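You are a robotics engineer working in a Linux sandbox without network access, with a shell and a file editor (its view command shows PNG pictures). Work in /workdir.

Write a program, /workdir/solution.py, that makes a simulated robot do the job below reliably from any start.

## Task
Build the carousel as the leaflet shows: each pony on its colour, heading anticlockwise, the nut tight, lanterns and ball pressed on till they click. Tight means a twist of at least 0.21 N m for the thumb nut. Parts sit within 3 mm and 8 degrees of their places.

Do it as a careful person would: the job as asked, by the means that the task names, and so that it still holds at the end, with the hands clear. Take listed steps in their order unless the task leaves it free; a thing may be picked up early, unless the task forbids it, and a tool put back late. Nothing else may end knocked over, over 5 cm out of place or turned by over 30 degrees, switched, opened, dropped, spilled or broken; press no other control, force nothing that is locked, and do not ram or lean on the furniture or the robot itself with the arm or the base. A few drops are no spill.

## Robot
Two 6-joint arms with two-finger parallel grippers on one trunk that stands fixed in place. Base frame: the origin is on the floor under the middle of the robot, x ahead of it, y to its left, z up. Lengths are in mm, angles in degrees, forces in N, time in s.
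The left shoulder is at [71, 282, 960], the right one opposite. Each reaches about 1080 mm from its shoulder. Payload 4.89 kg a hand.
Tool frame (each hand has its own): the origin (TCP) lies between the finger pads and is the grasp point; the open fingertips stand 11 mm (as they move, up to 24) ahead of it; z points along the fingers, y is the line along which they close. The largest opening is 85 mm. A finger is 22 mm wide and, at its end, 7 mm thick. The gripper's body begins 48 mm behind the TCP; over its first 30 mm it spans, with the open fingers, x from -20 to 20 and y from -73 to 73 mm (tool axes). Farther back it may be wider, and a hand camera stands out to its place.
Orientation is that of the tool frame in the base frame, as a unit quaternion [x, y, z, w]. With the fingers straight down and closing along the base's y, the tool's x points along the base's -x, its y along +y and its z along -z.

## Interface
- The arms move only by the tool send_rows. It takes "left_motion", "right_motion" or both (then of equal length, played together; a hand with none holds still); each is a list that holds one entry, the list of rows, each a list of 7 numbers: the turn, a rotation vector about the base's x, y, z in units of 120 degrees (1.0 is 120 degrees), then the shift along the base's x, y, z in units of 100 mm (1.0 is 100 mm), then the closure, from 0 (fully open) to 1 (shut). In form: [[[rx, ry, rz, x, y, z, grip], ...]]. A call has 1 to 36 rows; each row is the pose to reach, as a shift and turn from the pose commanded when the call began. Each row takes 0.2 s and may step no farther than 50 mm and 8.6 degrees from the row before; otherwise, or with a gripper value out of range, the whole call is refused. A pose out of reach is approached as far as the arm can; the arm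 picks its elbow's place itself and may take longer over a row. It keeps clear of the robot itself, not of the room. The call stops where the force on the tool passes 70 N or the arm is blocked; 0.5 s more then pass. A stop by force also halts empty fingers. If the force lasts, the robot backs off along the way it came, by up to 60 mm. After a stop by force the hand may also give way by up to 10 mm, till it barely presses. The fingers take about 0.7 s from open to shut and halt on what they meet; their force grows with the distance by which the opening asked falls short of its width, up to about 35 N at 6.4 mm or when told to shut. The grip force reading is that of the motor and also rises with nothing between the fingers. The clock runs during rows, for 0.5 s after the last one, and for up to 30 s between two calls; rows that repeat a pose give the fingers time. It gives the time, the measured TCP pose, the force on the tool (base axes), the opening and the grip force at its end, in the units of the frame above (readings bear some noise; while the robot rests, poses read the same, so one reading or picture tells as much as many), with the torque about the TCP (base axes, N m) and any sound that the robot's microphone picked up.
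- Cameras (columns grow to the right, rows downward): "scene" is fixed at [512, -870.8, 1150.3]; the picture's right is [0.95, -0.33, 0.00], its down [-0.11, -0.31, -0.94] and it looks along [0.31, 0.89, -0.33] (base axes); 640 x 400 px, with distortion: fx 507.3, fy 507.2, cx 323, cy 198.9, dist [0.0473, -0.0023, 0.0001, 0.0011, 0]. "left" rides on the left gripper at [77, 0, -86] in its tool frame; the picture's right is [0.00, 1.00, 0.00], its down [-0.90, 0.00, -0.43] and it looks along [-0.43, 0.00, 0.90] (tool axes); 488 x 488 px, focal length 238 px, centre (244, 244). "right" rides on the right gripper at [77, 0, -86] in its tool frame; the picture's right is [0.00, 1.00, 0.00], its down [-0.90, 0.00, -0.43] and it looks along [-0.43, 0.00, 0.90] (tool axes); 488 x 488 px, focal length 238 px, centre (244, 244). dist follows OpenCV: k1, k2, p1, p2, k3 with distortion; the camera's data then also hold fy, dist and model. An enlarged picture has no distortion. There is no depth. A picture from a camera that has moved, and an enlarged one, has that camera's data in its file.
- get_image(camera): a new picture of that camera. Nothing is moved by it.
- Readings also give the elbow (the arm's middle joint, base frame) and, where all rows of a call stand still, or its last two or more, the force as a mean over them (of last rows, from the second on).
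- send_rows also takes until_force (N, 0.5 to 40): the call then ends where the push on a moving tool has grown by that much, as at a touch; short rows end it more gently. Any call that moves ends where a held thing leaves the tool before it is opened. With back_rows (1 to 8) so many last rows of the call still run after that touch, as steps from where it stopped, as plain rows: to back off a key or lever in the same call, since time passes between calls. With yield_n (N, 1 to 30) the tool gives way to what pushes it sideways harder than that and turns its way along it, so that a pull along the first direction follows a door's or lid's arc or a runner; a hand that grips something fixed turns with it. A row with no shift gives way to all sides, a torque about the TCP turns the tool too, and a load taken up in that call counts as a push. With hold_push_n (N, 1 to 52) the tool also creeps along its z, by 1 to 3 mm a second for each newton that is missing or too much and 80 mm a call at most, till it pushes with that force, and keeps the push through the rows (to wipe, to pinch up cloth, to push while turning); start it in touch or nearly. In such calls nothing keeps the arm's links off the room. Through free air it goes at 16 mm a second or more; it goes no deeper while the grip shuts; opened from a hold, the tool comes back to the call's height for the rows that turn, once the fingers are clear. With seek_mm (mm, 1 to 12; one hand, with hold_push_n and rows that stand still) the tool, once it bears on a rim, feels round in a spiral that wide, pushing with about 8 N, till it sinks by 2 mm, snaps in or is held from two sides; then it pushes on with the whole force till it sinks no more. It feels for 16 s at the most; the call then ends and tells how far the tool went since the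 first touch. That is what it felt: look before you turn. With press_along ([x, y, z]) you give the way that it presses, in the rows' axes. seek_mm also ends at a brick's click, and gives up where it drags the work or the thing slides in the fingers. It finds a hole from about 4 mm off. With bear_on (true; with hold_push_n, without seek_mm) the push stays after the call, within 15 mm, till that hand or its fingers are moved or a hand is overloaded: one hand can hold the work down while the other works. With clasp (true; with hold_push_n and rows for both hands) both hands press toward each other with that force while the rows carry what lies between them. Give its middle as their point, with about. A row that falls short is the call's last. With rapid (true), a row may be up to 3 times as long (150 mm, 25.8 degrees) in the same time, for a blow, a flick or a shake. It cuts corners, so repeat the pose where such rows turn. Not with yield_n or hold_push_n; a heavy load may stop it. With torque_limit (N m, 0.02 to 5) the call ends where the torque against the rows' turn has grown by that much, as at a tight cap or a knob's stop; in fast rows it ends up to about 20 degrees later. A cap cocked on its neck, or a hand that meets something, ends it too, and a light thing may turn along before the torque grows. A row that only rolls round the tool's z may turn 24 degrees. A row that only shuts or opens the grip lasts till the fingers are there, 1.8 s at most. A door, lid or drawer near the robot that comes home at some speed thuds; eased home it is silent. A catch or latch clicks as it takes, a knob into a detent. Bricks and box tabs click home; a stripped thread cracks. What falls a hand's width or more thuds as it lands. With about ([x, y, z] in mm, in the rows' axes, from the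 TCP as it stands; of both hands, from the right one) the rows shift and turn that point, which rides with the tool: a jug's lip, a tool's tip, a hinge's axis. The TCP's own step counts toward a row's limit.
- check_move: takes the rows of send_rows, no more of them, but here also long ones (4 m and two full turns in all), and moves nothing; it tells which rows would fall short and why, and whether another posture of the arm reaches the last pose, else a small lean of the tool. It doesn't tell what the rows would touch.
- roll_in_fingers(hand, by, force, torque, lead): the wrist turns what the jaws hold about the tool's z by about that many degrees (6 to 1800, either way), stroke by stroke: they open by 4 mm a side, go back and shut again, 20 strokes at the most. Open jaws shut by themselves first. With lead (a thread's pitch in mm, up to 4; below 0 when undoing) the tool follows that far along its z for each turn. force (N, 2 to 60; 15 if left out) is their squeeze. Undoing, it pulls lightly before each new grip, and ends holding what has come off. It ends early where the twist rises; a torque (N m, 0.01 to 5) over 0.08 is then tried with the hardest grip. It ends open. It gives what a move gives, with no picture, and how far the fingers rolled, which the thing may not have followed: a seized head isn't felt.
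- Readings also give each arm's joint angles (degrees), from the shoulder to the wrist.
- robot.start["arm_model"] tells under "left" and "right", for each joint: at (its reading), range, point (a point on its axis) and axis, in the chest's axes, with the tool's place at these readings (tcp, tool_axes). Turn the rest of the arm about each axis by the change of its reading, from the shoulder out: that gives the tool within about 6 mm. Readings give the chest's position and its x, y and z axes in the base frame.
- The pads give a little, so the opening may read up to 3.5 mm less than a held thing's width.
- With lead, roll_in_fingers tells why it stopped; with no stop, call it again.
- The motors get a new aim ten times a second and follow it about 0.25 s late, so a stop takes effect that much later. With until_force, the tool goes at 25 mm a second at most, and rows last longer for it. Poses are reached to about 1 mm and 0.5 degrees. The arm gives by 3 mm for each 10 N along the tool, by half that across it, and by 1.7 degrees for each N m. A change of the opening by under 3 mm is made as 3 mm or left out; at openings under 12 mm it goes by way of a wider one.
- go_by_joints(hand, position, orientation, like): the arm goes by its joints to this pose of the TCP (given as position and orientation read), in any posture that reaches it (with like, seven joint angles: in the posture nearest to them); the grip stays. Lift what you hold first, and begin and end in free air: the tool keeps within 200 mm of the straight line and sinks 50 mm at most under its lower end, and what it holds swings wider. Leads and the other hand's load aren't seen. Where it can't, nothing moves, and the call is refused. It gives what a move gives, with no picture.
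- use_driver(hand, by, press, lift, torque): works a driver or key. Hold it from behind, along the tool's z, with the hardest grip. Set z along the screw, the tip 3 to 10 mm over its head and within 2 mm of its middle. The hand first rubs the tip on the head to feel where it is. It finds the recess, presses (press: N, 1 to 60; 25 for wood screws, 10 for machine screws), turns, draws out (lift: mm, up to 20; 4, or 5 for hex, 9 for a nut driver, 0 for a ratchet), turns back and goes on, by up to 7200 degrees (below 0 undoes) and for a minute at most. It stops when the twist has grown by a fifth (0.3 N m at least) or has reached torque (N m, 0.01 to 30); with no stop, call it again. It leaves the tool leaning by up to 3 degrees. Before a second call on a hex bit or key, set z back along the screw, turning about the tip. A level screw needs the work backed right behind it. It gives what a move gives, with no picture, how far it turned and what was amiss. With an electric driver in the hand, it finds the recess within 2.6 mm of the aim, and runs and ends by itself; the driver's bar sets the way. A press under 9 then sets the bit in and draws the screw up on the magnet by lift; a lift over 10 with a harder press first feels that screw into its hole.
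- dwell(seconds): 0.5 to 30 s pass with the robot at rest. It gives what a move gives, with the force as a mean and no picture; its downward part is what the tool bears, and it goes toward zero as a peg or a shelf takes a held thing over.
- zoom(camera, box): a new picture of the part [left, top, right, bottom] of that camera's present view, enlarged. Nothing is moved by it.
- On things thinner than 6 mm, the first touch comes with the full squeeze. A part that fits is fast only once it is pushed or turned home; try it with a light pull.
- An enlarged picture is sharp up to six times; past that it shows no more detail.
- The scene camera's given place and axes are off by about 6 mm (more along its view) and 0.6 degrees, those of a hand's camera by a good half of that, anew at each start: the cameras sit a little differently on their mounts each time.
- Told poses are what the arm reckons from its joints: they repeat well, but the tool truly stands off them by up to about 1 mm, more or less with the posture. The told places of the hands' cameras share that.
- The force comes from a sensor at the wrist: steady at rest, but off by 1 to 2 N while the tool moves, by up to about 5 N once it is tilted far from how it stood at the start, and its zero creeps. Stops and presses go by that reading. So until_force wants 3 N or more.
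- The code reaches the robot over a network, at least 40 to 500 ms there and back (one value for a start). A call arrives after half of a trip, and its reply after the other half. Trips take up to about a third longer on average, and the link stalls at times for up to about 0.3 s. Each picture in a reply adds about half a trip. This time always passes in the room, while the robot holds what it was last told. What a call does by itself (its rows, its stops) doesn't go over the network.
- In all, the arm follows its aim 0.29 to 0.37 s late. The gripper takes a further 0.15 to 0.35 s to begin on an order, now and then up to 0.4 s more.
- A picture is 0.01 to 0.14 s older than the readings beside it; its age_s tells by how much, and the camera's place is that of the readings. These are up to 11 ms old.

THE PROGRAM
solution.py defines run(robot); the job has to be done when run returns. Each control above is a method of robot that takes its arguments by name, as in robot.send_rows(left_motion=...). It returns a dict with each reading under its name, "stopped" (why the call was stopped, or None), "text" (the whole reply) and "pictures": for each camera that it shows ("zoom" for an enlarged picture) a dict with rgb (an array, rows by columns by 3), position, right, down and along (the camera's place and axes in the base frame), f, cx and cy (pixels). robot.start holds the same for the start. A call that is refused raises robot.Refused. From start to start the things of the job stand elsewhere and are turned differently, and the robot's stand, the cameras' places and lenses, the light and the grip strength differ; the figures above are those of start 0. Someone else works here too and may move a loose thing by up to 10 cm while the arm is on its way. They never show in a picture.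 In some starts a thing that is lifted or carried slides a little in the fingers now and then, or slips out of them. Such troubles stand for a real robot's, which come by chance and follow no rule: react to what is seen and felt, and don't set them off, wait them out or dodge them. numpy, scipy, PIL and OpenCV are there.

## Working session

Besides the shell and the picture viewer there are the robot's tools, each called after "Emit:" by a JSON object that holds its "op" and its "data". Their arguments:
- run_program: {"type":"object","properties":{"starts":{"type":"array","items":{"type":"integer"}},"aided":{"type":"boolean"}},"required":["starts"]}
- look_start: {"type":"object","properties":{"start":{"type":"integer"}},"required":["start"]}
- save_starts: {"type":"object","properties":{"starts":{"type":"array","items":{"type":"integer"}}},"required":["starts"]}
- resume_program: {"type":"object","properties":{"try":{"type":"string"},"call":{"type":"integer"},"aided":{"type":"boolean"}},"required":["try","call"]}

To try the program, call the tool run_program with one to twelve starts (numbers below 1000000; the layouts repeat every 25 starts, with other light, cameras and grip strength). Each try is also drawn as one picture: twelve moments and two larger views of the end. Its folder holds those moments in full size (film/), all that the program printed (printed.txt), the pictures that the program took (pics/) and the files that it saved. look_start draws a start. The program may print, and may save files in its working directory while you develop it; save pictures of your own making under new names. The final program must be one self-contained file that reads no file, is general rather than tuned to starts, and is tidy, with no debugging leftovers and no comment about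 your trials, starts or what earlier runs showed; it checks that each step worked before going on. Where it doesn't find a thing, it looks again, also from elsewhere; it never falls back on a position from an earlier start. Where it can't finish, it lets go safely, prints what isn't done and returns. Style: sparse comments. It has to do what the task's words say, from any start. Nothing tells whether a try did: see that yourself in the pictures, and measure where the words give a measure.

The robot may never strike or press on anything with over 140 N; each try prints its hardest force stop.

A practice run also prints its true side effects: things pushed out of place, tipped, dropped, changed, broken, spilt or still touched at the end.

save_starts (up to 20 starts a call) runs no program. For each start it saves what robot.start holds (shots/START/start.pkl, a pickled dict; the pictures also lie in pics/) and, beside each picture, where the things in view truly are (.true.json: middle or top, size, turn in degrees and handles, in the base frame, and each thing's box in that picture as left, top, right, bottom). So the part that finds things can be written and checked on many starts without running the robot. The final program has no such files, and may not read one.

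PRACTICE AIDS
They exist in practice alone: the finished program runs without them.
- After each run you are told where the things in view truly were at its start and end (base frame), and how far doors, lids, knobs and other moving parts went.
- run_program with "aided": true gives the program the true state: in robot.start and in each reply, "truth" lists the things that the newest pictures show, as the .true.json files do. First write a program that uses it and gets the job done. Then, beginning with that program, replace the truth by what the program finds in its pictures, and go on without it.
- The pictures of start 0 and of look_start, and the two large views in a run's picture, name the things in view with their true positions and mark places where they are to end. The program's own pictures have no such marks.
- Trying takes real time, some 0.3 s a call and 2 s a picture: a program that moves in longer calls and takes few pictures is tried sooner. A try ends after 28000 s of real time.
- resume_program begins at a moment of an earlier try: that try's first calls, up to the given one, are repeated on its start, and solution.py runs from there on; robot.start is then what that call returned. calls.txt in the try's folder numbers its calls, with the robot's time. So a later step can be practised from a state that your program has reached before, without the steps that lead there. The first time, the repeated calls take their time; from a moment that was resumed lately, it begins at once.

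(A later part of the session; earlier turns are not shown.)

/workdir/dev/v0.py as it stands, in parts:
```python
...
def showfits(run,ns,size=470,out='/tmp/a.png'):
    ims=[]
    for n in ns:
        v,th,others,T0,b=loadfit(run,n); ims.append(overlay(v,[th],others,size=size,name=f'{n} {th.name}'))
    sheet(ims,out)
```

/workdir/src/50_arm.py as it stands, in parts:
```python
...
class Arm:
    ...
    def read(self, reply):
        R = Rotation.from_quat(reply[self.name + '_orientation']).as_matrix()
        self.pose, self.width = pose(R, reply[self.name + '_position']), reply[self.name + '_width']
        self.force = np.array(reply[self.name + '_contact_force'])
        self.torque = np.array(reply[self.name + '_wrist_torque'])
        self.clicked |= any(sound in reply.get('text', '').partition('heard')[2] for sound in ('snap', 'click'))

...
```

View /tmp/a.png

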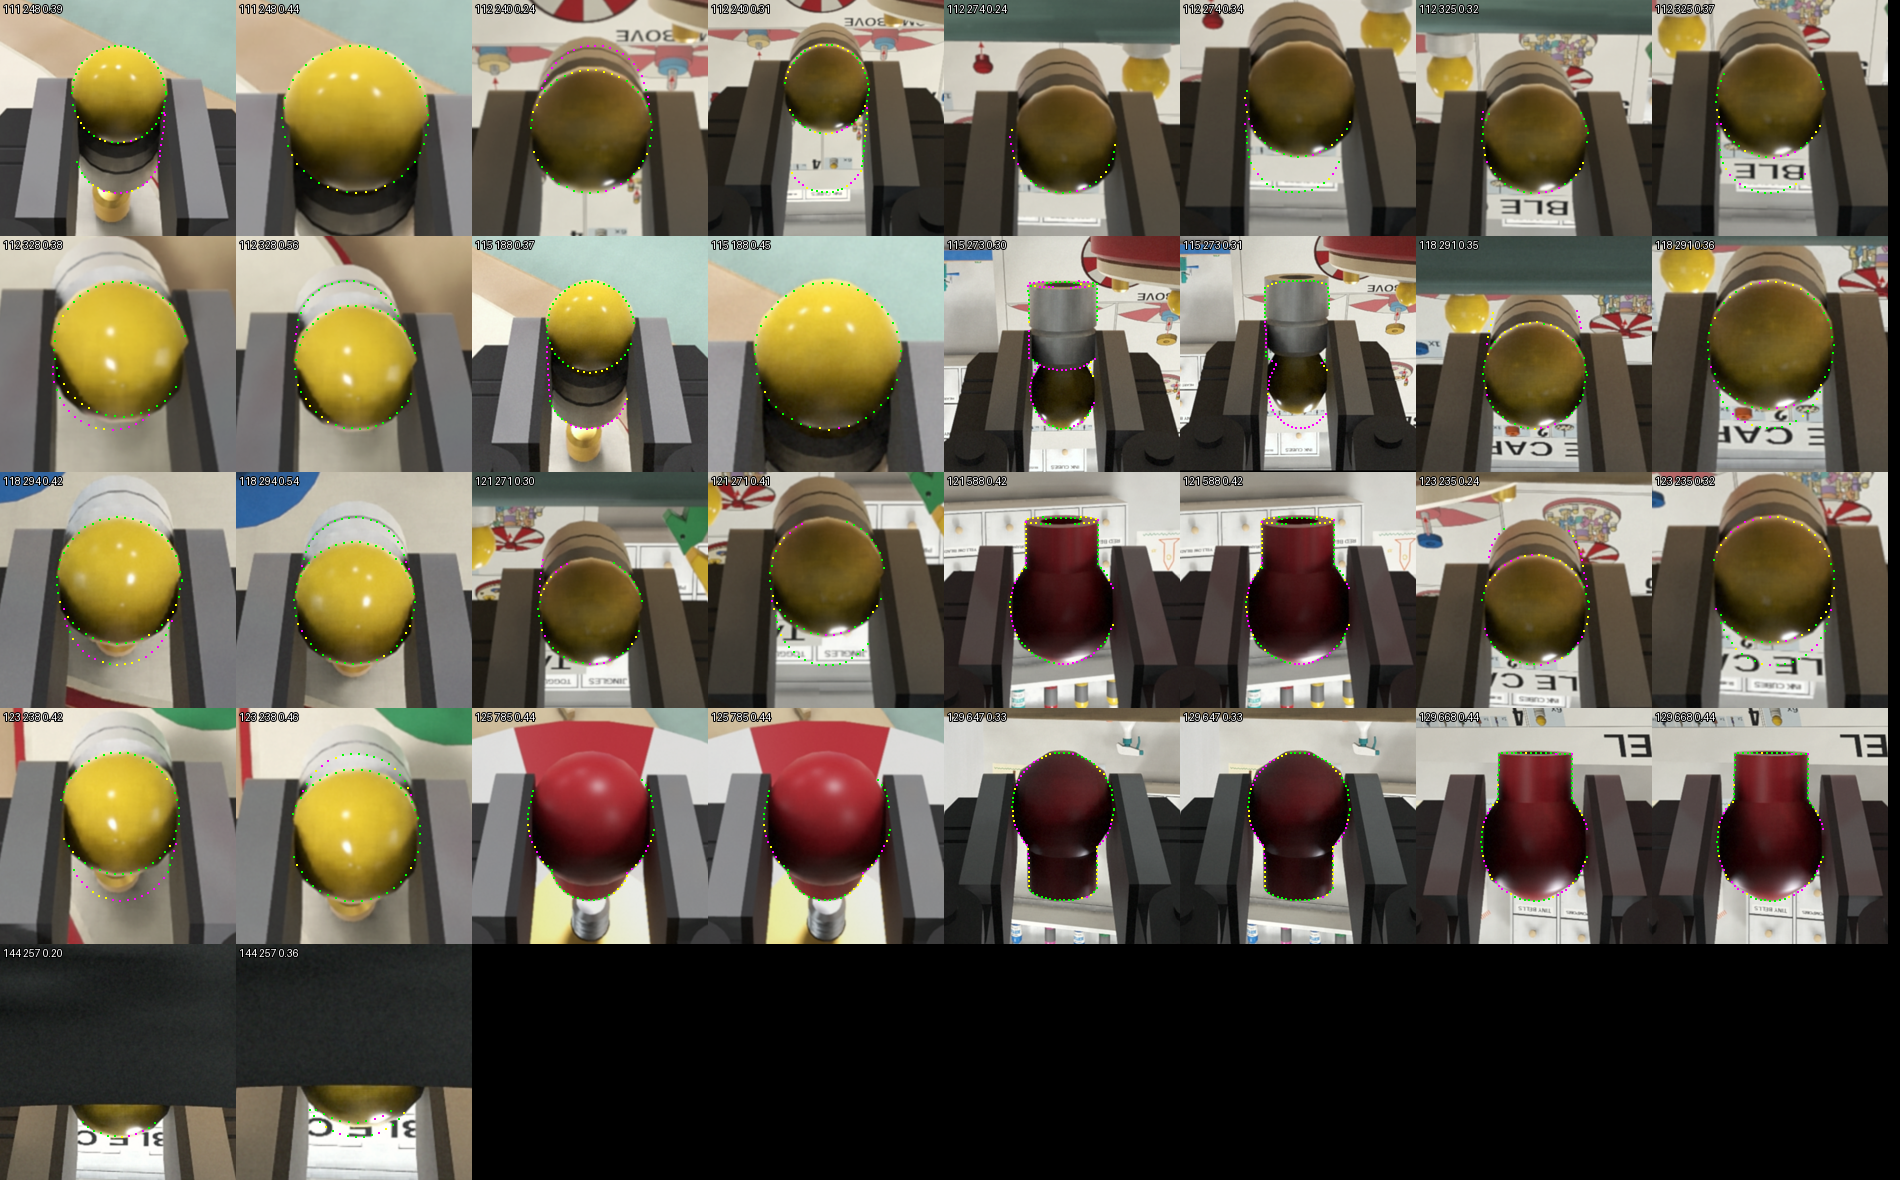

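```bash
cd /workdir; cat runs/025_start144/printed.txt; grep -n "STATE\|PICK" runs/025_start144/log.txt | tail -14; awk '/STATE .*pony/{n=NR} {a[NR]=$0} END{for(i=n;i<=NR;i++) print a[i]}' runs/025_start144/log.txt | cut -c1-190 | awk '!/fit fit_deck/ || NR%1==0' | head -150
```

```text
[67 128] [] [876.6 -12.8 777.4]
lantern 5: the lantern is not in its place
canopy: the deck is not where it was
canopy: the deck is not where it was
canopy: the deck is not where it was
collar: the collar does not line up
collar: there is no place for the collar
collar: there is no place for the collar
collar: there is no place for the collar
collar: there is no place for the collar
collar: there is no place for the collar
collar: there is no place for the collar
[748 1376] GIVE UP collar
left hand: there is no place for the collar
[751 1386] end 6
461:[427 901] PICK orange pony left merit 3.36 open 26/12  ok True lean -21 tcp [  2.1  -2.5 106. ]
478:[442 925] STATE orange pony
488:[450 938] PICK blue pony left merit 3.37 open 26/12  ok True lean -21 tcp [ -1.3  -2.  106.3]
500:[460 957] STATE blue pony
510:[468 972] PICK purple pony left merit 3.41 open 26/12  ok True lean -14 tcp [  0.9  -1.9 106.5]
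522:[477 988] STATE purple pony
532:[485 1000] PICK pink pony left merit 3.44 open 26/12  ok True lean -7 tcp [  0.1  -1.7 106.4]
544:[494 1017] STATE pink pony
556:[504 1037] PICK canopy right merit 3.24 open 47/33  ok True lean -42 tcp [-5.2  5.1 54.3]
592:[565 1121] PICK canopy right merit 3.24 open 47/33  ok True lean -42 tcp [-5.6  4.9 53.9]
627:[625 1200] PICK canopy right merit 3.24 open 47/33  ok True lean -42 tcp [-6.1  5.5 54.8]
662:[685 1281] PICK canopy right merit 3.24 open 47/33  ok True lean -42 tcp [-5.7  6.  54.7]
682:[701 1316] STATE canopy
694:[712 1342] PICK collar left merit 2.01 open 40/26  ok True lean -42 tcp [-0.4  6.8 26.1]
[494 1017] STATE pink pony
[495 1020]   r play 4  at [ 450.2 -439.8 1069.4] err [ 0.1 -0.1 -0.2] f [-0.1 -1.4  0.7] w 47.3 
[496 1024]   l play 18  at [ 450.   440.1 1069.6] err [ 0.   0.1 -0.4] f [-0.3  0.6 -0.1] w 26.0 
[497 1028]   r play 14  at [ 824.6 -346.1  863.9] err [-0.1 -0.2  0.1] f [0.1 0.  1.7] w 47.3 
[498 1028]  sighting canopy 0.91 (array([ 885.9, -356.3,  773.9]), array([-0., -0.,  1.]))
[498 1028]  fit look_again canopy 0.91 [ 1.  -0.3  1.2] [ 0.3 -0.1 -0. ]
[499 1030]   r play 4  at [ 845.7 -350.3  842.8] err [ 0.4 -0.4  0.3] f [ 0.9 -0.2  1.3] w 47.3 
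[500 1031]   r play 5  at [ 861.9 -352.   822.7] err [-0.6  0.7 -0.5] f [0.3 0.  1.8] w 47.3 
[501 1033]   r play 6 {'until_force': 5} at [ 878.6 -354.8  805.6] err [0.2 0.4 0.2] f [ 0.3 -0.2  2. ] w 47.3 
[502 1035]   r play 4  at [ 878.6 -354.7  805.6] err [0.  0.1 0. ] f [0.4 0.  2.1] w 32.8 
[503 1037]   r play 5  at [ 878.8 -354.9  819.1] err [ 0.2 -0.2 -0.5] f [ 0.5 -0.9  0.5] w 32.8 
[504 1037]  fit look_in_hand canopy 0.87 [-0.1  0.1  0.4] [-0.  -0.1  0. ]
[504 1037] PICK canopy right merit 3.24 open 47/33  ok True lean -42 tcp [-5.2  5.1 54.3]
[506 1043]   r play 21  at [ 866.2  -18.4 1042.4] err [-0.2 -0.7  0.7] f [-0.4 -0.5  0. ] w 32.8 
[507 1043]  fit look_in_hand canopy 0.88 [-0.4 -0.1 -0.1] [-0.1  0.1  0. ]
[508 1043]  fit fit_deck carousel 0.00 [0. 0. 0.] [0. 0. 0.]
[509 1046]   r play 5  at [ 866.5  -18.1 1056.2] err [ 0.3  0.3 -0.2] f [-0.5 -0.2 -0.9] w 32.8 
[510 1050]   r play 19  at [ 790.6 -362.4  973.2] err [ 0.  -0.1  0.4] f [-2.2 -0.1 -1.5] w 32.8 
[511 1053]   l play 10  at [ 560.   199.5 1089.8] err [ 0.  -0.5 -0.2] f [-1.2  2.2 -0.1] w 26.0 
[515 1053]  fit fit_deck carousel 0.70 [-0.1 -1.1 -0.8] [-0.  -0.1 -0. ]
[516 1057]   l play 10  at [ 449.8  440.2 1070.6] err [-0.2  0.2  0.6] f [-0.6  0.3 -0.4] w 26.0 
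[517 1061]   r play 17  at [ 915.2 -393.4  821.7] err [-0.5 -0.1 -0.1] f [-0.1 -0.3  0.4] w 32.8 
[518 1061]  fit look_in_hand canopy 0.88 [-0.   0.4 -0.1] [ 0.1 -0.   0. ]
[519 1063]   r play 3  at [ 915.9 -394.2  810.6] err [ 0.1 -0.5 -0.3] f [ 0.3 -0.1  0.2] w 32.8 
[520 1065]   r play 14 {'until_force': 3} at [ 916.1 -394.2  805.5] err [0.2 0.  6.9] f [ 0.9 -0.3  2.7] w 32.8 stopped in row 9 (right hand): the force on the tool changed by as much as was
[521 1068]   r play 4  at [ 916.1 -394.2  805.5] err [0. 0. 0.] f [ 0.1 -1.   1.8] w 47.3 
[522 1070]   r play 8  at [ 861.6 -394.   864.6] err [-0.5  0.6  0.1] f [0.8 0.4 1.3] w 47.3 
[522 1070]  released
[523 1074]   r play 15  at [ 450.6 -439.6 1070.5] err [0.6 0.4 0.5] f [ 0.6 -0.8 -0.5] w 47.3 
[524 1078]   l play 16  at [ 805.1  109.9 1011.5] err [ 0.1 -0.1  0.1] f [-0.6  0.6 -0.2] w 26.0 
[525 1080]   l play 4  at [ 805.1  109.9 1011.6] err [0.  0.  0.1] f [-0.8  0.6 -0.3] w 85.1 
[530 1083]   l play 11  at [ 794.4  424.  1011.4] err [-0.1  0.2  0. ] f [-0.5  0.8 -0.3] w 85.1 
[535 1086]   l play 8  at [ 944.9  321.5 1022.9] err [-0.2 -0.2  0.1] f [-0.8  1.6 -0.6] w 85.1 
[540 1091]   l play 16  at [ 450.   439.9 1069.6] err [ 0.  -0.1 -0.4] f [-0.5  0.7 -0.1] w 85.1 
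[541 1094]   r play 15  at [ 812.3 -140.9 1010.7] err [-0.3 -0.1 -0.7] f [ 0.2 -1.1  0. ] w 47.3 
[542 1096]   r play 4  at [ 812.3 -141.  1010.7] err [ 0.  -0.1  0. ] f [ 0.1 -1.4  0.2] w 85.1 
[547 1100]   r play 11  at [ 776.  -445.3 1011.7] err [-0.  -0.5  0.3] f [ 0.  -1.   0.6] w 85.1 
[552 1103]   r play 9  at [ 951.2 -333.7 1022.7] err [ 0.4  0.5 -0.2] f [ 0.  -1.4  0.7] w 85.1 
[557 1109]   r play 4  at [ 951.1 -333.6 1022.7] err [-0.1  0.1  0. ] f [ 0.  -1.5  0.7] w 47.3 
[558 1111]   r play 9  at [ 877.1 -393.2  863.1] err [-0.5 -0.3 -0.5] f [ 0.4 -0.4  1.7] w 47.3 
[559 1111]  sighting canopy 0.92 (array([ 939.5, -395.8,  774.1]), array([-0., -0.,  1.]))
[559 1111]  fit look_again canopy 0.92 [0.7 0.  1.4] [ 0.2 -0.   0. ]
[560 1113]   r play 4  at [ 898.8 -393.8  843. ] err [0.4 0.4 0.3] f [ 0.4 -0.6  2.2] w 47.3 
[561 1115]   r play 5  at [ 916.  -395.4  823.7] err [ 0.2 -0.5  0.3] f [ 0.2 -0.1  1.6] w 47.3 
[562 1117]   r play 6 {'until_force': 5} at [ 931.9 -395.3  805.1] err [ 0.1  0.3 -0.4] f [ 0.1 -0.7  1.4] w 47.3 
[563 1119]   r play 4  at [ 931.8 -395.3  805.1] err [-0.1  0.   0. ] f [ 0.5 -0.6  1.3] w 32.8 
[564 1121]   r play 5  at [ 931.4 -396.1  819.4] err [-0.4 -0.8  0.3] f [-0.1 -0.6 -0.3] w 32.8 
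[565 1121]  fit look_in_hand canopy 0.88 [-0.3  0.5  0.2] [0. 0. 0.]
[565 1121] PICK canopy right merit 3.24 open 47/33  ok True lean -42 tcp [-5.6  4.9 53.9]
[567 1127]   r play 21  at [ 866.3  -18.6 1041.6] err [0.1 0.6 0.3] f [-0.1 -0.4  0.5] w 32.8 
[568 1127]  fit look_in_hand canopy 0.88 [ 0.2 -0.4 -0. ] [-0.   0.1 -0. ]
[569 1127]  fit fit_deck carousel 0.00 [0. 0. 0.] [0. 0. 0.]
[570 1129]   r play 5  at [ 866.8  -18.6 1055.6] err [0.5 0.  0. ] f [-0.8 -0.8  0. ] w 32.8 
[571 1134]   r play 18  at [ 790.1 -363.1  972.3] err [-0.2 -0.1  0. ] f [-2.5 -0.5 -1.5] w 32.8 
[572 1137]   l play 10  at [ 559.9  199.9 1090.1] err [-0.1 -0.1  0.1] f [-1.   1.9 -0.7] w 85.1 
[576 1137]  fit fit_deck carousel 0.70 [-3.6 -1.1 -1.1] [-0.  -0.  -0.9]
[577 1140]   l play 10  at [ 450.1  440.4 1070.3] err [0.1 0.4 0.3] f [-0.6  0.4 -0.2] w 85.1 
[578 1145]   r play 17  at [ 914.7 -393.2  821.2] err [-0.4  0.1 -0.1] f [ 0.  -0.2  1. ] w 32.8 
[579 1145]  fit look_in_hand canopy 0.90 [ 0.1  0.1 -0.2] [ 0.  -0.1  0.1]
[580 1146]   r play 3  at [ 914.8 -393.2  810.7] err [-0.3  0.2  0.2] f [-0.3 -0.9  1.2] w 32.8 
[581 1149]   r play 14 {'until_force': 3} at [ 915.1 -393.1  805.2] err [0.3 0.1 6.5] f [-0.1 -0.1  2.4] w 32.8 stopped in row 9 (right hand): the force on the tool changed by as much as was
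[582 1150]   r play 4  at [ 915.1 -393.1  805.2] err [0. 0. 0.] f [-0.2 -0.3  1.8] w 47.3 
[583 1153]   r play 8  at [ 861.6 -393.4  865. ] err [-0.  -0.3  0.3] f [0.4 0.1 1.6] w 47.3 
[583 1153]  released
[584 1157]   r play 15  at [ 450.  -439.5 1069.2] err [ 0.   0.5 -0.8] f [-0.6 -1.7  0.4] w 47.3 
[585 1160]   l play 15  at [ 799.3  130.4 1010.9] err [-0.2  0.2 -0.5] f [-0.1  1.4 -0.2] w 85.1 
[590 1164]   l play 10  at [ 792.3  398.5 1011.8] err [-0.2 -0.3  0.4] f [-0.4  1.2 -0.6] w 85.1 
[595 1166]   l play 8  at [ 941.   308.3 1022.5] err [ 0.3 -0.  -0.3] f [-1.2  1.5 -0.7] w 85.1 
[600 1171]   l play 16  at [ 450.2  439.7 1070.2] err [ 0.2 -0.3  0.2] f [-0.3  1.1 -0.8] w 85.1 
[601 1175]   r play 15  at [ 809.4 -139.  1011.6] err [ 0.6 -0.2  0.2] f [ 0.4 -2.   0.5] w 47.3 
[602 1177]   r play 4  at [ 809.4 -139.1 1011.6] err [ 0.  -0.1  0. ] f [ 0.3 -2.1  0.9] w 85.1 
[607 1180]   r play 11  at [ 786.5 -451.5 1011.4] err [ 0.1 -0.1  0. ] f [-0.1 -1.5  0.6] w 85.1 
[612 1183]   r play 8  at [ 933.8 -347.3 1017. ] err [0.1 0.2 0. ] f [-0.1 -2.   0.2] w 85.1 
[617 1188]   r play 4  at [ 933.8 -347.5 1017.2] err [ 0.  -0.2  0.2] f [-0.3 -1.9  0.5] w 47.3 
[618 1191]   r play 10  at [ 860.8 -392.8  863.5] err [-0.3 -0.1  0.3] f [ 0.2 -0.9  3.1] w 47.3 
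[619 1191]  sighting canopy 0.92 (array([ 922.9, -393.2,  774.2]), array([-0., -0.,  1.]))
[619 1191]  fit look_again canopy 0.92 [0.8 0.1 2. ] [ 0.1 -0.1  0. ]
[620 1193]   r play 4  at [ 881.6 -393.5  842.5] err [-0.2 -0.5 -0.4] f [ 0.3 -0.7  1.6] w 47.3 
[621 1195]   r play 5  at [ 899.4 -392.5  823.7] err [0.2 0.6 0.1] f [-0.1 -1.3  1.8] w 47.3 
[622 1197]   r play 6 {'until_force': 5} at [ 915.2 -393.6  805.3] err [-0.1 -0.4 -0.4] f [ 0.4 -0.7  1.7] w 47.3 
[623 1199]   r play 4  at [ 914.7 -393.3  806.2] err [-0.5  0.3  0.9] f [ 0.6 -0.9  2.9] w 32.8 
[624 1200]   r play 5  at [ 914.7 -393.3  819.7] err [ 0.   0.  -0.5] f [ 0.1 -0.5  1.2] w 32.8 
[625 1200]  fit look_in_hand canopy 0.88 [0.1 0.4 0.2] [-0.1 -0.1  0. ]
[625 1200] PICK canopy right merit 3.24 open 47/33  ok True lean -42 tcp [-6.1  5.5 54.8]
[627 1207]   r play 21  at [ 862.2  -20.4 1042.4] err [ 0.4 -0.   0.2] f [-0.7 -0.4  0. ] w 32.8 
[628 1207]  fit look_in_hand canopy 0.88 [ 0.  -0.6 -0.1] [-0.  0. -0.]
[629 1207]  fit fit_deck carousel 0.00 [0. 0. 0.] [0. 0. 0.]
[630 1209]   r play 5  at [ 862.6  -20.3 1056. ] err [ 0.4  0.1 -0.4] f [-0.4 -0.4  0.2] w 32.8 
[631 1214]   r play 18  at [ 789.  -363.7  973.8] err [-0.7 -0.3  0.5] f [-2.2 -1.3 -1.1] w 32.8 
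[632 1216]   l play 10  at [ 559.2  200.2 1090.3] err [-0.8  0.2  0.3] f [-0.8  2.8 -0.3] w 85.1 
[636 1216]  fit fit_deck carousel 0.69 [-0.2  0.5 -0.8] [0.  0.  0.1]
[637 1220]   l play 10  at [ 451.   439.7 1069.7] err [ 1.  -0.3 -0.3] f [-0.2  0.6 -0.9] w 85.1 
[638 1224]   r play 17  at [ 915.  -393.3  821.8] err [ 0.4 -0.2 -0.5] f [ 0.1 -0.3  1.2] w 32.8 
[639 1224]  fit look_in_hand canopy 0.89 [-0.2  0.3  0. ] [0.  0.  0.1]
[640 1226]   r play 3  at [ 914.7 -392.9  811.5] err [-0.1  0.4  0.2] f [ 0.4 -0.5  1.4] w 32.8 
[641 1228]   r play 14 {'until_force': 3} at [ 915.2 -392.7  806.2] err [0.5 0.2 6.7] f [-0.3  0.   3. ] w 32.8 stopped in row 10 (right hand): the force on the tool changed by as much as wa
[642 1230]   r play 4  at [ 915.2 -392.6  806.2] err [0.  0.1 0. ] f [-0.1  0.1  2.8] w 47.3 
[643 1233]   r play 8  at [ 861.6 -392.6  865.4] err [-0.1 -0.2 -0.3] f [ 0.3 -0.5  1.9] w 47.3 
[643 1233]  released
[644 1237]   r play 15  at [ 449.6 -440.  1070. ] err [-0.4  0.   0. ] f [ 0.1 -0.2  0.1] w 47.3 
[645 1240]   l play 15  at [ 782.7  127.9 1011.5] err [-0.8  0.3  0.1] f [-0.1  1.4 -1.1] w 85.1 
[650 1244]   l play 10  at [ 787.7  393.5 1011.3] err [ 1.  -0.5 -0.1] f [-0.4  1.3 -0.5] w 85.1 
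[655 1246]   l play 8  at [ 957.9  297.2 1029. ] err [-0.2  0.  -0.1] f [-0.9  1.7 -0.4] w 85.1 
[660 1251]   l play 17  at [ 449.7  440.6 1069.7] err [-0.3  0.6 -0.3] f [-0.2  1.5 -0.8] w 85.1 
[661 1255]   r play 15  at [ 797.9 -131.3 1011.6] err [-0.4  0.2  0.2] f [-0.1 -1.7  0.5] w 47.3 
[662 1257]   r play 4  at [ 797.9 -131.3 1011.6] err [0. 0. 0.] f [-0.1 -1.9  0.9] w 85.1 
[667 1260]   r play 11  at [ 789.  -447.8 1011.3] err [ 0.3 -0.2 -0.1] f [ 0.6 -1.   0.8] w 85.1 
[672 1263]   r play 8  at [ 933.8 -324.5 1017.1] err [0.4 0.  0.2] f [-0.4 -1.5  1. ] w 85.1 
[677 1269]   r play 4  at [ 933.7 -324.6 1017.1] err [-0.1 -0.1  0. ] f [-0.4 -1.6  1. ] w 47.3 
[678 1272]   r play 10  at [ 860.  -392.   863.6] err [-0.5  0.1 -0.3] f [-0.1 -0.2  2.2] w 47.3 
[679 1272]  sighting canopy 0.92 (array([ 923.1, -392.9,  774. ]), array([-0., -0.,  1.]))
[679 1272]  fit look_again canopy 0.92 [ 1.1 -0.1  0.9] [0.3 0.1 0. ]
[680 1274]   r play 4  at [ 881.9 -392.9  843. ] err [-0.1 -0.1  0.3] f [ 0.1 -0.9  2. ] w 47.3 
[681 1275]   r play 5  at [ 899.6 -392.5  822.7] err [ 0.2  0.4 -0.6] f [-0.2 -0.7  2. ] w 47.3 
[682 1277]   r play 6 {'until_force': 5} at [ 915.2 -393.8  806.2] err [-0.2 -0.8  0.7] f [-0.1  0.2  2.3] w 47.3 
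[683 1280]   r play 4  at [ 914.9 -393.3  805.8] err [-0.3  0.5 -0.4] f [0.  0.1 2.1] w 32.8 
[684 1281]   r play 5  at [ 915.1 -393.2  819.9] err [0.2 0.1 0.1] f [ 0.3 -0.2  0.2] w 32.8 
[685 1281]  fit look_in_hand canopy 0.89 [ 0.1 -0.3  0.2] [-0. -0.  0.]
[685 1281] PICK canopy right merit 3.24 open 47/33  ok True lean -42 tcp [-5.7  6.  54.7]
[687 1288]   r play 21  at [ 861.3  -19.5 1042.4] err [-0.1 -0.2  0.3] f [-0.7 -0.7  0.7] w 32.8 
[688 1288]  fit look_in_hand canopy 0.89 [-0.   0.3  0.1] [0.  0.  0.1]
[689 1288]  fit fit_deck carousel 0.39 [ 0.4 -1.1  0.2] [0.  0.  0.1]
[690 1290]   r play 4  at [ 862.1  -19.3 1029.9] err [ 0.7  0.3 -0.1] f [-0.6 -0.2  1.6] w 32.8 
[691 1291]   r play 46 {'until_force': 4} at [ 862.   -19.6 1025.8] err [-0.1 -0.3 84.5] f [-0.1 -0.4  2.4] w 32.8 stopped in row 5 (right hand): the force on the tool changed by as much as 
[692 1292]   r play 2 {'hold_push_n': 7, 'press_along': [0, 0, -1]} at [ 861.9  -19.6 1025.7] err [-0.1  0.  -0.1] f [-0.3 -0.6  5.5] w 32.8 
[693 1294]   r play 3  at [ 862.   -19.6 1025.8] err [ 0.1  0.  -2.1] f [ 0.2 -0.4  2.6] w 32.8 
[694 1301]    !! the right tool went since the first touch: [2.2, 1.5, -26.1]
[694 1301]   r play 2 {'hold_push_n': 8, 'press_along': [0, 0, -1], 'seek_mm': 5} at [864.1 -18.  999.7] err [  2.1   1.6 -26.1] f [-0.5 -0.2  2.3] w 32.8 stopped in row 2 (right hand): it s
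[695 1302]   r play 31 {'until_force': 4} at [864.  -18.  999.7] err [-0.1  0.  58.5] f [0.2 0.  2.6] w 32.8 stopped in row 3 (right hand): the force on the tool changed by as much as was as
[696 1303]   r play 2 {'hold_push_n': 7, 'press_along': [0, 0, -1]} at [863.9 -18.1 999.7] err [-0.1 -0.1  0. ] f [-0.2 -0.4  5.2] w 32.8 
[697 1305]   r play 3  at [864.  -18.  999.7] err [ 0.1  0.1 -2.1] f [ 0.3 -0.1  2. ] w 32.8 
[698 1312]    !! the right tool went since the first touch: [0.3, 1.4, -55.9]
[698 1312]   r play 2 {'hold_push_n': 8, 'press_along': [0, 0, -1], 'seek_mm': 5} at [864.2 -16.8 943.7] err [  0.2   1.2 -56. ] f [-0.4 -0.9  2. ] w 32.8 stopped in row 2 (right hand): it s
[698 1312]  INSERT canopy h -0.6 click False
[699 1314]   r play 4  at [864.2 -16.8 943.7] err [0. 0. 0.] f [-0.1 -0.5  1.2] w 47.3 
[700 1316]   r play 8  at [ 812.9  -30.9 1003. ] err [-0.1  0.3 -0.5] f [ 0.3 -0.5  1.4] w 47.3 
[700 1316]  released
[701 1316]  fit sight_on_post canopy 0.90 [ 2.1  2.6 -0.9] [0.1 0.  0.1]
[701 1316] STATE canopy
[702 1322]   l play 4  at [ 449.6  440.4 1069.8] err [-0.1 -0.2  0.1] f [-0.6  1.  -0.5] w 40.3 
[703 1326]   r play 17  at [ 450.  -439.8 1070.3] err [0.  0.2 0.3] f [ 0.1 -1.4  0.7] w 47.3 
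[705 1333]   l play 25  at [ 742.6 -197.8  836.7] err [ 0.  -0.1  0.3] f [-0.7 -0.2 -0.5] w 40.3 
[706 1333]  sighting collar 0.89 (array([ 744.7, -262.6,  756.7]), array([-0.,  0.,  1.]))
[706 1333]  fit look_again collar 0.88 [-0.9 -3.9  1.1] [ 0.1 -0.2  0.3]
[707 1335]   l play 5  at [ 741.9 -221.8  815.1] err [-0.6  0.1 -0.3] f [-0.2  0.1 -0.4] w 40.3 
[708 1336]   l play 5  at [ 743.5 -239.1  796.7] err [0.1 0.3 0.5] f [-0.6  0.2 -0.1] w 40.3 
[709 1338]   l play 6 {'until_force': 5} at [ 744.8 -256.2  778.1] err [ 0.6 -0.6 -0.4] f [-0.1  0.  -0.2] w 40.3 
[710 1340]   l play 4  at [ 744.8 -256.2  778.1] err [0. 0. 0.] f [-0.1 -0.1 -0.3] w 24.9 
[711 1342]   l play 5  at [ 744.7 -256.   792.2] err [-0.1  0.2  0.1] f [-0.3 -0.1 -0.8] w 24.9 
[712 1342]  fit look_in_hand collar 0.66 [0.3 0.7 0.9] [0.2 0.2 0. ]
```

```bash
cd /workdir; sed -n '/^\[712 /,$p' runs/025_start144/log.txt | cut -c1-190 | head -60; export OMP_NUM_THREADS=1; python -c "
exec(open('dev/v0.py').read())
showfits('025_start144',[508,689,701,706,712,714,715],size=470)
"; grep -h -A1 "look_in_hand canopy" runs/025_start*/log.txt | grep fit_deck
```

```text
[712 1342]  fit look_in_hand collar 0.66 [0.3 0.7 0.9] [0.2 0.2 0. ]
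[712 1342] PICK collar left merit 2.01 open 40/26  ok True lean -42 tcp [-0.4  6.8 26.1]
[714 1348]   l play 21  at [ 862.7  -16.  1013.1] err [-0.  -0.1 -0.4] f [-0.6  2.3 -1.3] w 24.9 
[715 1348]  fit look_in_hand collar 0.83 [-0.3  0.3  0.4] [0.1 0.1 0. ]
[716 1348]  fit fit_deck carousel 0.91 [ 1.   1.1 -0.6] [0.1 0.1 0.1]
[717 1350]   l play 4  at [ 862.7  -16.1 1027.6] err [ 0.  -0.1  0.5] f [-0.9  2.4 -2.1] w 24.9 
[718 1355]   l play 19  at [780.2 331.1 961.9] err [-0.2  0.4 -0.2] f [-0.2 -0.7 -0.2] w 24.9 
[719 1358]   r play 10  at [ 560.1 -200.2 1089.8] err [ 0.1 -0.2 -0.2] f [ 0.4 -1.5  1. ] w 47.3 
[723 1358]  fit fit_deck carousel 0.73 [ 2.3  1.1 -1.1] [ 0.1 -0.1 -0.1]
[724 1362]   l play 5  at [780.3 330.9 975.8] err [ 0.1 -0.2 -0.1] f [-0.4 -1.  -0.9] w 24.9 
[728 1362]  fit fit_deck carousel 0.74 [-0. -0. -1.] [ 0.1 -0.1  0. ]
[729 1365]   l play 5  at [780.3 330.9 989.9] err [0.  0.  0.1] f [-0.3 -0.7 -0.8] w 24.9 
[733 1365]  fit fit_deck carousel 0.74 [-0.  -0.  -1.1] [ 0.1 -0.1 -0. ]
[734 1369]   l play 5  at [ 780.1  330.9 1003.5] err [-0.2  0.  -0.4] f [-0.4 -1.  -0.6] w 24.9 
[738 1369]  fit fit_deck carousel 0.74 [ 0.   0.  -1.1] [ 0.1 -0.1  0. ]
[739 1373]   l play 5  at [ 779.9  331.1 1017.9] err [-0.2  0.2  0.4] f [ 0.  -0.8 -0.4] w 24.9 
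[743 1373]  fit fit_deck carousel 0.74 [ 0.  -0.  -1.1] [ 0.1 -0.1 -0. ]
[744 1376]   l play 5  at [ 780.2  331.2 1031.7] err [ 0.3  0.1 -0.2] f [ 0.7 -0.8 -0.8] w 24.9 
[748 1376]  fit fit_deck carousel 0.74 [-0.1  0.  -1. ] [ 0.1 -0.1  0. ]
[748 1376] GIVE UP collar
[749 1380]   l play 5  at [ 780.2  331.3 1045.9] err [0.  0.1 0.2] f [ 0.4 -1.2 -1. ] w 24.9 
[750 1383]   l play 6  at [780.9 330.1 962. ] err [ 0.4 -0.6 -0.1] f [ 0.1 -1.  -0.6] w 24.9 
[751 1386]   r play 10  at [ 449.9 -440.1 1069.7] err [-0.1 -0.1 -0.3] f [ 0.  -1.4  0.2] w 47.3 
[751 1386] end 6
[692 1379]  fit fit_deck carousel 0.75 [ 0.3 -1.6 -0.7] [-0.2 -0.2  0. ]
[461 1112]  fit fit_deck carousel 0.68 [-1.4 -2.  -0.1] [-0.2 -0.  -0.1]
[470 1030]  fit fit_deck carousel 0.68 [ 3.2  2.8 -0.2] [-0.1 -0.4 -0. ]
[473 1033]  fit fit_deck carousel 0.69 [ 0.   0.  -0.2] [-0.1 -0.4  0. ]
[533 1196]  fit fit_deck carousel 0.71 [ 0.4 -2.4 -0.4] [-0.2 -0.2  0.1]
[515 1376]  fit fit_deck carousel 0.67 [ 0.3 -2.3  0.5] [-0.3 -0.4 -0.3]
[473 1055]  fit fit_deck carousel 0.73 [ 1.5  1.3 -1.1] [ 0.  -0.   0.1]
[435 987]  fit fit_deck carousel 0.67 [-1.7 -1.9 -0.7] [-0.2 -0.1  0. ]
[567 1204]  fit fit_deck carousel 0.66 [-0.1 -1.   0.7] [-0.4 -0.1 -0. ]
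[469 1132]  fit fit_deck carousel 0.65 [-0.3 -3.   0.1] [ 0.1 -0.1 -1.7]
[508 1043]  fit fit_deck carousel 0.00 [0. 0. 0.] [0. 0. 0.]
[569 1127]  fit fit_deck carousel 0.00 [0. 0. 0.] [0. 0. 0.]
[629 1207]  fit fit_deck carousel 0.00 [0. 0. 0.] [0. 0. 0.]
[689 1288]  fit fit_deck carousel 0.39 [ 0.4 -1.1  0.2] [0.  0.  0.1]Traceback (most recent call last):
  File "<string>", line 3, in <module>
    showfits('025_start144',[508,689,701,706,712,714,715],size=470)
    ~~~~~~~~^^^^^^^^^^^^^^^^^^^^^^^^^^^^^^^^^^^^^^^^^^^^^^^^^^^^^^^
  File "<string>", line 133, in showfits
  File "<string>", line 120, in loadfit
FileNotFoundError: [Errno 2] No such file or directory: '/workdir/runs/025_start144/fit714.pkl'
```

View /tmp/a.png

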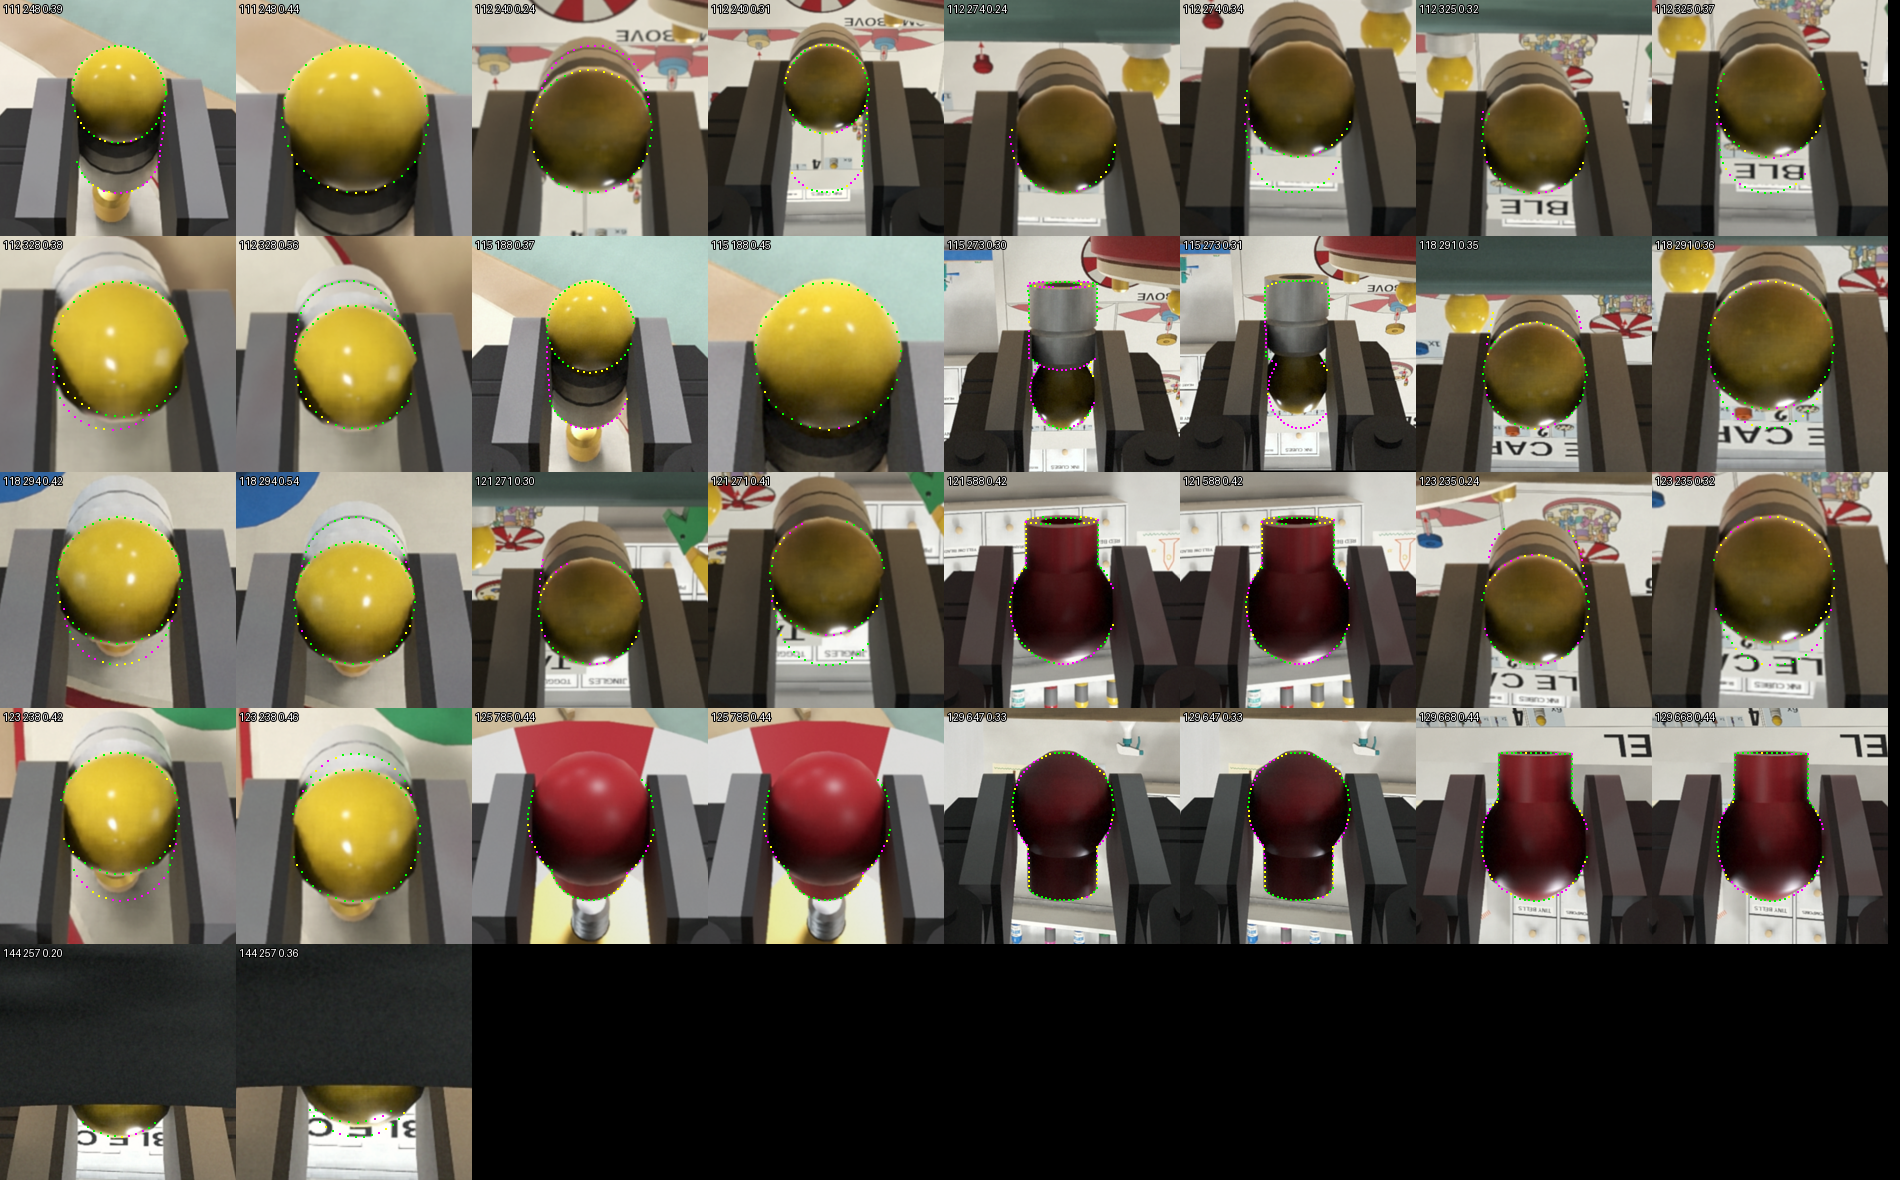

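```bash
cd /workdir; export OMP_NUM_THREADS=1; python -c "
exec(open('dev/v0.py').read())
showfits('025_start144',[508,689,701,706,712,715,716],size=470)
"; cat src/10_geometry.py | sed -n 75,192p
```

```text
def apply(T, points):
    return np.asarray(points, float) @ T[:3, :3].T + T[:3, 3]


def shifted(T, offset):
    return pose(T[..., :3, :3], T[..., :3, 3] + offset)


def turned(T, R, about):
    return pose(R, about - R @ about) @ T


def backed(T, distance):
    return shifted(T, -distance * T[..., :3, 2])


def ramp(value, zero, one):
    return np.clip((value - zero) / (one - zero), 0, 1)


def grid(*axes):
    return np.array(list(itertools.product(*axes)), float)


def directions(count):
    k = np.arange(count) + 0.5
    z = 1 - 2 * k / count
    return heading(137.508 * k) * np.sqrt(1 - z * z)[:, None] + z[:, None] * UP


# ---------------------------------------------------------------- the robot's build

CAMERA = pose(np.array([[0, 1, 0], [-0.90252, 0, -0.43065], [-0.43065, 0, 0.90252]]).T, [77, 0, -86])
FOCAL, PIXELS = 237.6, 488
UPPER_ARM, FOREARM, SIDE_STEP, WRIST_LINK, HAND, LINK_RADIUS = 425.0, 392.0, 134.0, 100.0, 242.0, 65.0
OPEN = 85.0


def arm_base(side):
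    return np.array([60.0, 420.0 * side, 960.0])


def home(side):
    return pose(DOWN, [450, 440 * side, 1070])


def solve_arm(T, side):
    """For tool poses: the reach left over (below 0: not possible), the wrist's roll, and points along the arm."""
    x, y, z, p = (T[..., :3, k] for k in range(4))
    wrist = p - HAND * z
    w = wrist - arm_base(side)
    radius = np.maximum(np.hypot(w[..., 0], w[..., 1]), SIDE_STEP)
    pan = azimuth(w) + side * np.degrees(np.arcsin(SIDE_STEP / radius))
    ahead, across = heading(pan), heading(pan + 90)
    pitch = np.arctan2(-np.sum(z * ahead, -1), -z[..., 2])
    link = ahead * np.cos(pitch)[..., None] - UP * np.sin(pitch)[..., None]
    outer = wrist - WRIST_LINK * link + side * SIDE_STEP * across
    a, b = np.sum((outer - arm_base(side)) * ahead, -1), outer[..., 2] - arm_base(side)[2]
    span = np.hypot(a, b)
    bend = np.arccos(np.clip((span ** 2 - UPPER_ARM ** 2 - FOREARM ** 2) / (2 * UPPER_ARM * FOREARM), -1, 1))
    lift = np.arctan2(a, b) - np.arctan2(FOREARM * np.sin(bend), UPPER_ARM + FOREARM * np.cos(bend))
    elbow = arm_base(side) + UPPER_ARM * (ahead * np.sin(lift)[..., None] + UP * np.cos(lift)[..., None])
    roll = np.degrees(np.arctan2(-np.sum(y * link, -1), -np.sum(x * link, -1)))
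    spare = np.minimum.reduce([812 - span, span - 270, 169 - abs(roll), 200 * (0.9 - abs(np.sum(z * across, -1))),
                               np.degrees(lift + bend - pitch) - 15])
    inner = wrist - WRIST_LINK * link
    forearm = [outer + t * (elbow - outer) for t in (0, 0.25, 0.5, 0.75, 1)]
    return spare, roll, np.stack([wrist, inner, (inner + outer) / 2, *forearm], -2)


def configuration(T, side):
    """A tool pose as its position, its lean from straight down and the wrist's roll."""
    z = T[..., :3, 2]
    lean = unit(z[..., :2]) * angle_between(z, -UP)[..., None]
    return np.concatenate([T[..., :3, 3], lean, solve_arm(T, side)[1][..., None]], -1)


def tool_pose(c, side):
    T = pose(rotation(c[..., 4, None] * X - c[..., 3, None] * Y) @ DOWN, c[..., :3])
    return T @ pose(turn(UP, solve_arm(T, side)[1] - c[..., 5]))


def tip_reach(width):
    """How far the fingertips stand ahead of the TCP at this opening."""
    return np.sqrt(57.3 ** 2 - (width / 2 - 5.8) ** 2) - 33.2


def hand_spheres(width):
    """The gripper as spheres (x, y, z, radius) in the tool frame."""
    tip, half = tip_reach(width), width / 2
    edge = np.linspace(-11, 11, 7)
    pads = np.vstack([grid(edge, [half, half + 7], [tip], [0]),
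                      grid([-11, 11], [half, half + 7], tip - np.array([4, 8, 13, 18, 24, 30, 36]), [0]),
                      grid([-5, 0, 5], [half + 3.5], tip - np.array([5, 11, 17, 23, 29, 35]), [3.5]),
                      grid([-4, 4], [half + 9.5], tip - np.array([10, 16, 22, 28, 34]), [4.5])])
    root, knuckle = np.array([half + 8, tip - 46]), np.array([half + 23, tip - 51])
    hinge = np.array([61, -64 - 0.28 * width])
    links = [root + t * (np.array([13, -84]) - root) for t in (0.2, 0.4, 0.6, 0.8)]
    links = [[x, *yz, 10] for yz in links for x in (-11, 0, 11)]
    links += [[x, *yz, 9.5] for yz in (root, (root + knuckle) / 2, knuckle) for x in (-6, 6)]
    links += [[x, *(knuckle + t * (hinge - knuckle)), 9] for t in (0.25, 0.5, 0.75, 1) for x in (-4, 4)]
    side = np.vstack([pads, links, grid([-8, 8], [12], [-60, -72], [13]), grid([-6, 6], [27, 42], [-82], [15]),
                      grid([-24, 24], [18], [-95], [15]), grid([-48], [8], [-86, -98, -110], [13]),
                      grid([72, 86], [9], [-88, -102], [13]), grid([45, 58], [6], [-106], [11]),
                      grid([-22, 0, 22], [26], [-114], [12])])
    middle = [[0, 0, -122, 40], [0, 0, -145, 41], [0, 0, -170, 42], [0, 0, -200, 46]]
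    return np.vstack([side, side * [1, -1, 1, 1], middle])


def hand_boxes(width):
    """Boxes (low corner, high corner) of the gripper that stand in its own camera's view."""
    tip, half = tip_reach(width), width / 2
    one = np.array([[[-11.3, half + 0.3, tip - 38], [11.3, half + 7.5, tip + 0.4]],
                    [[-9, half + 6, tip - 45], [9, half + 14, tip - 5]],
                    [[-15, half, tip - 60], [15, half + 33, tip - 37]],
                    [[-20, min(half, 22), -75], [20, 70, tip - 52]],
                    [[-20, 0, -90], [20, 40, -47]]])
    return np.vstack([one, np.sort(one * [1, -1, 1], axis=1)])
```

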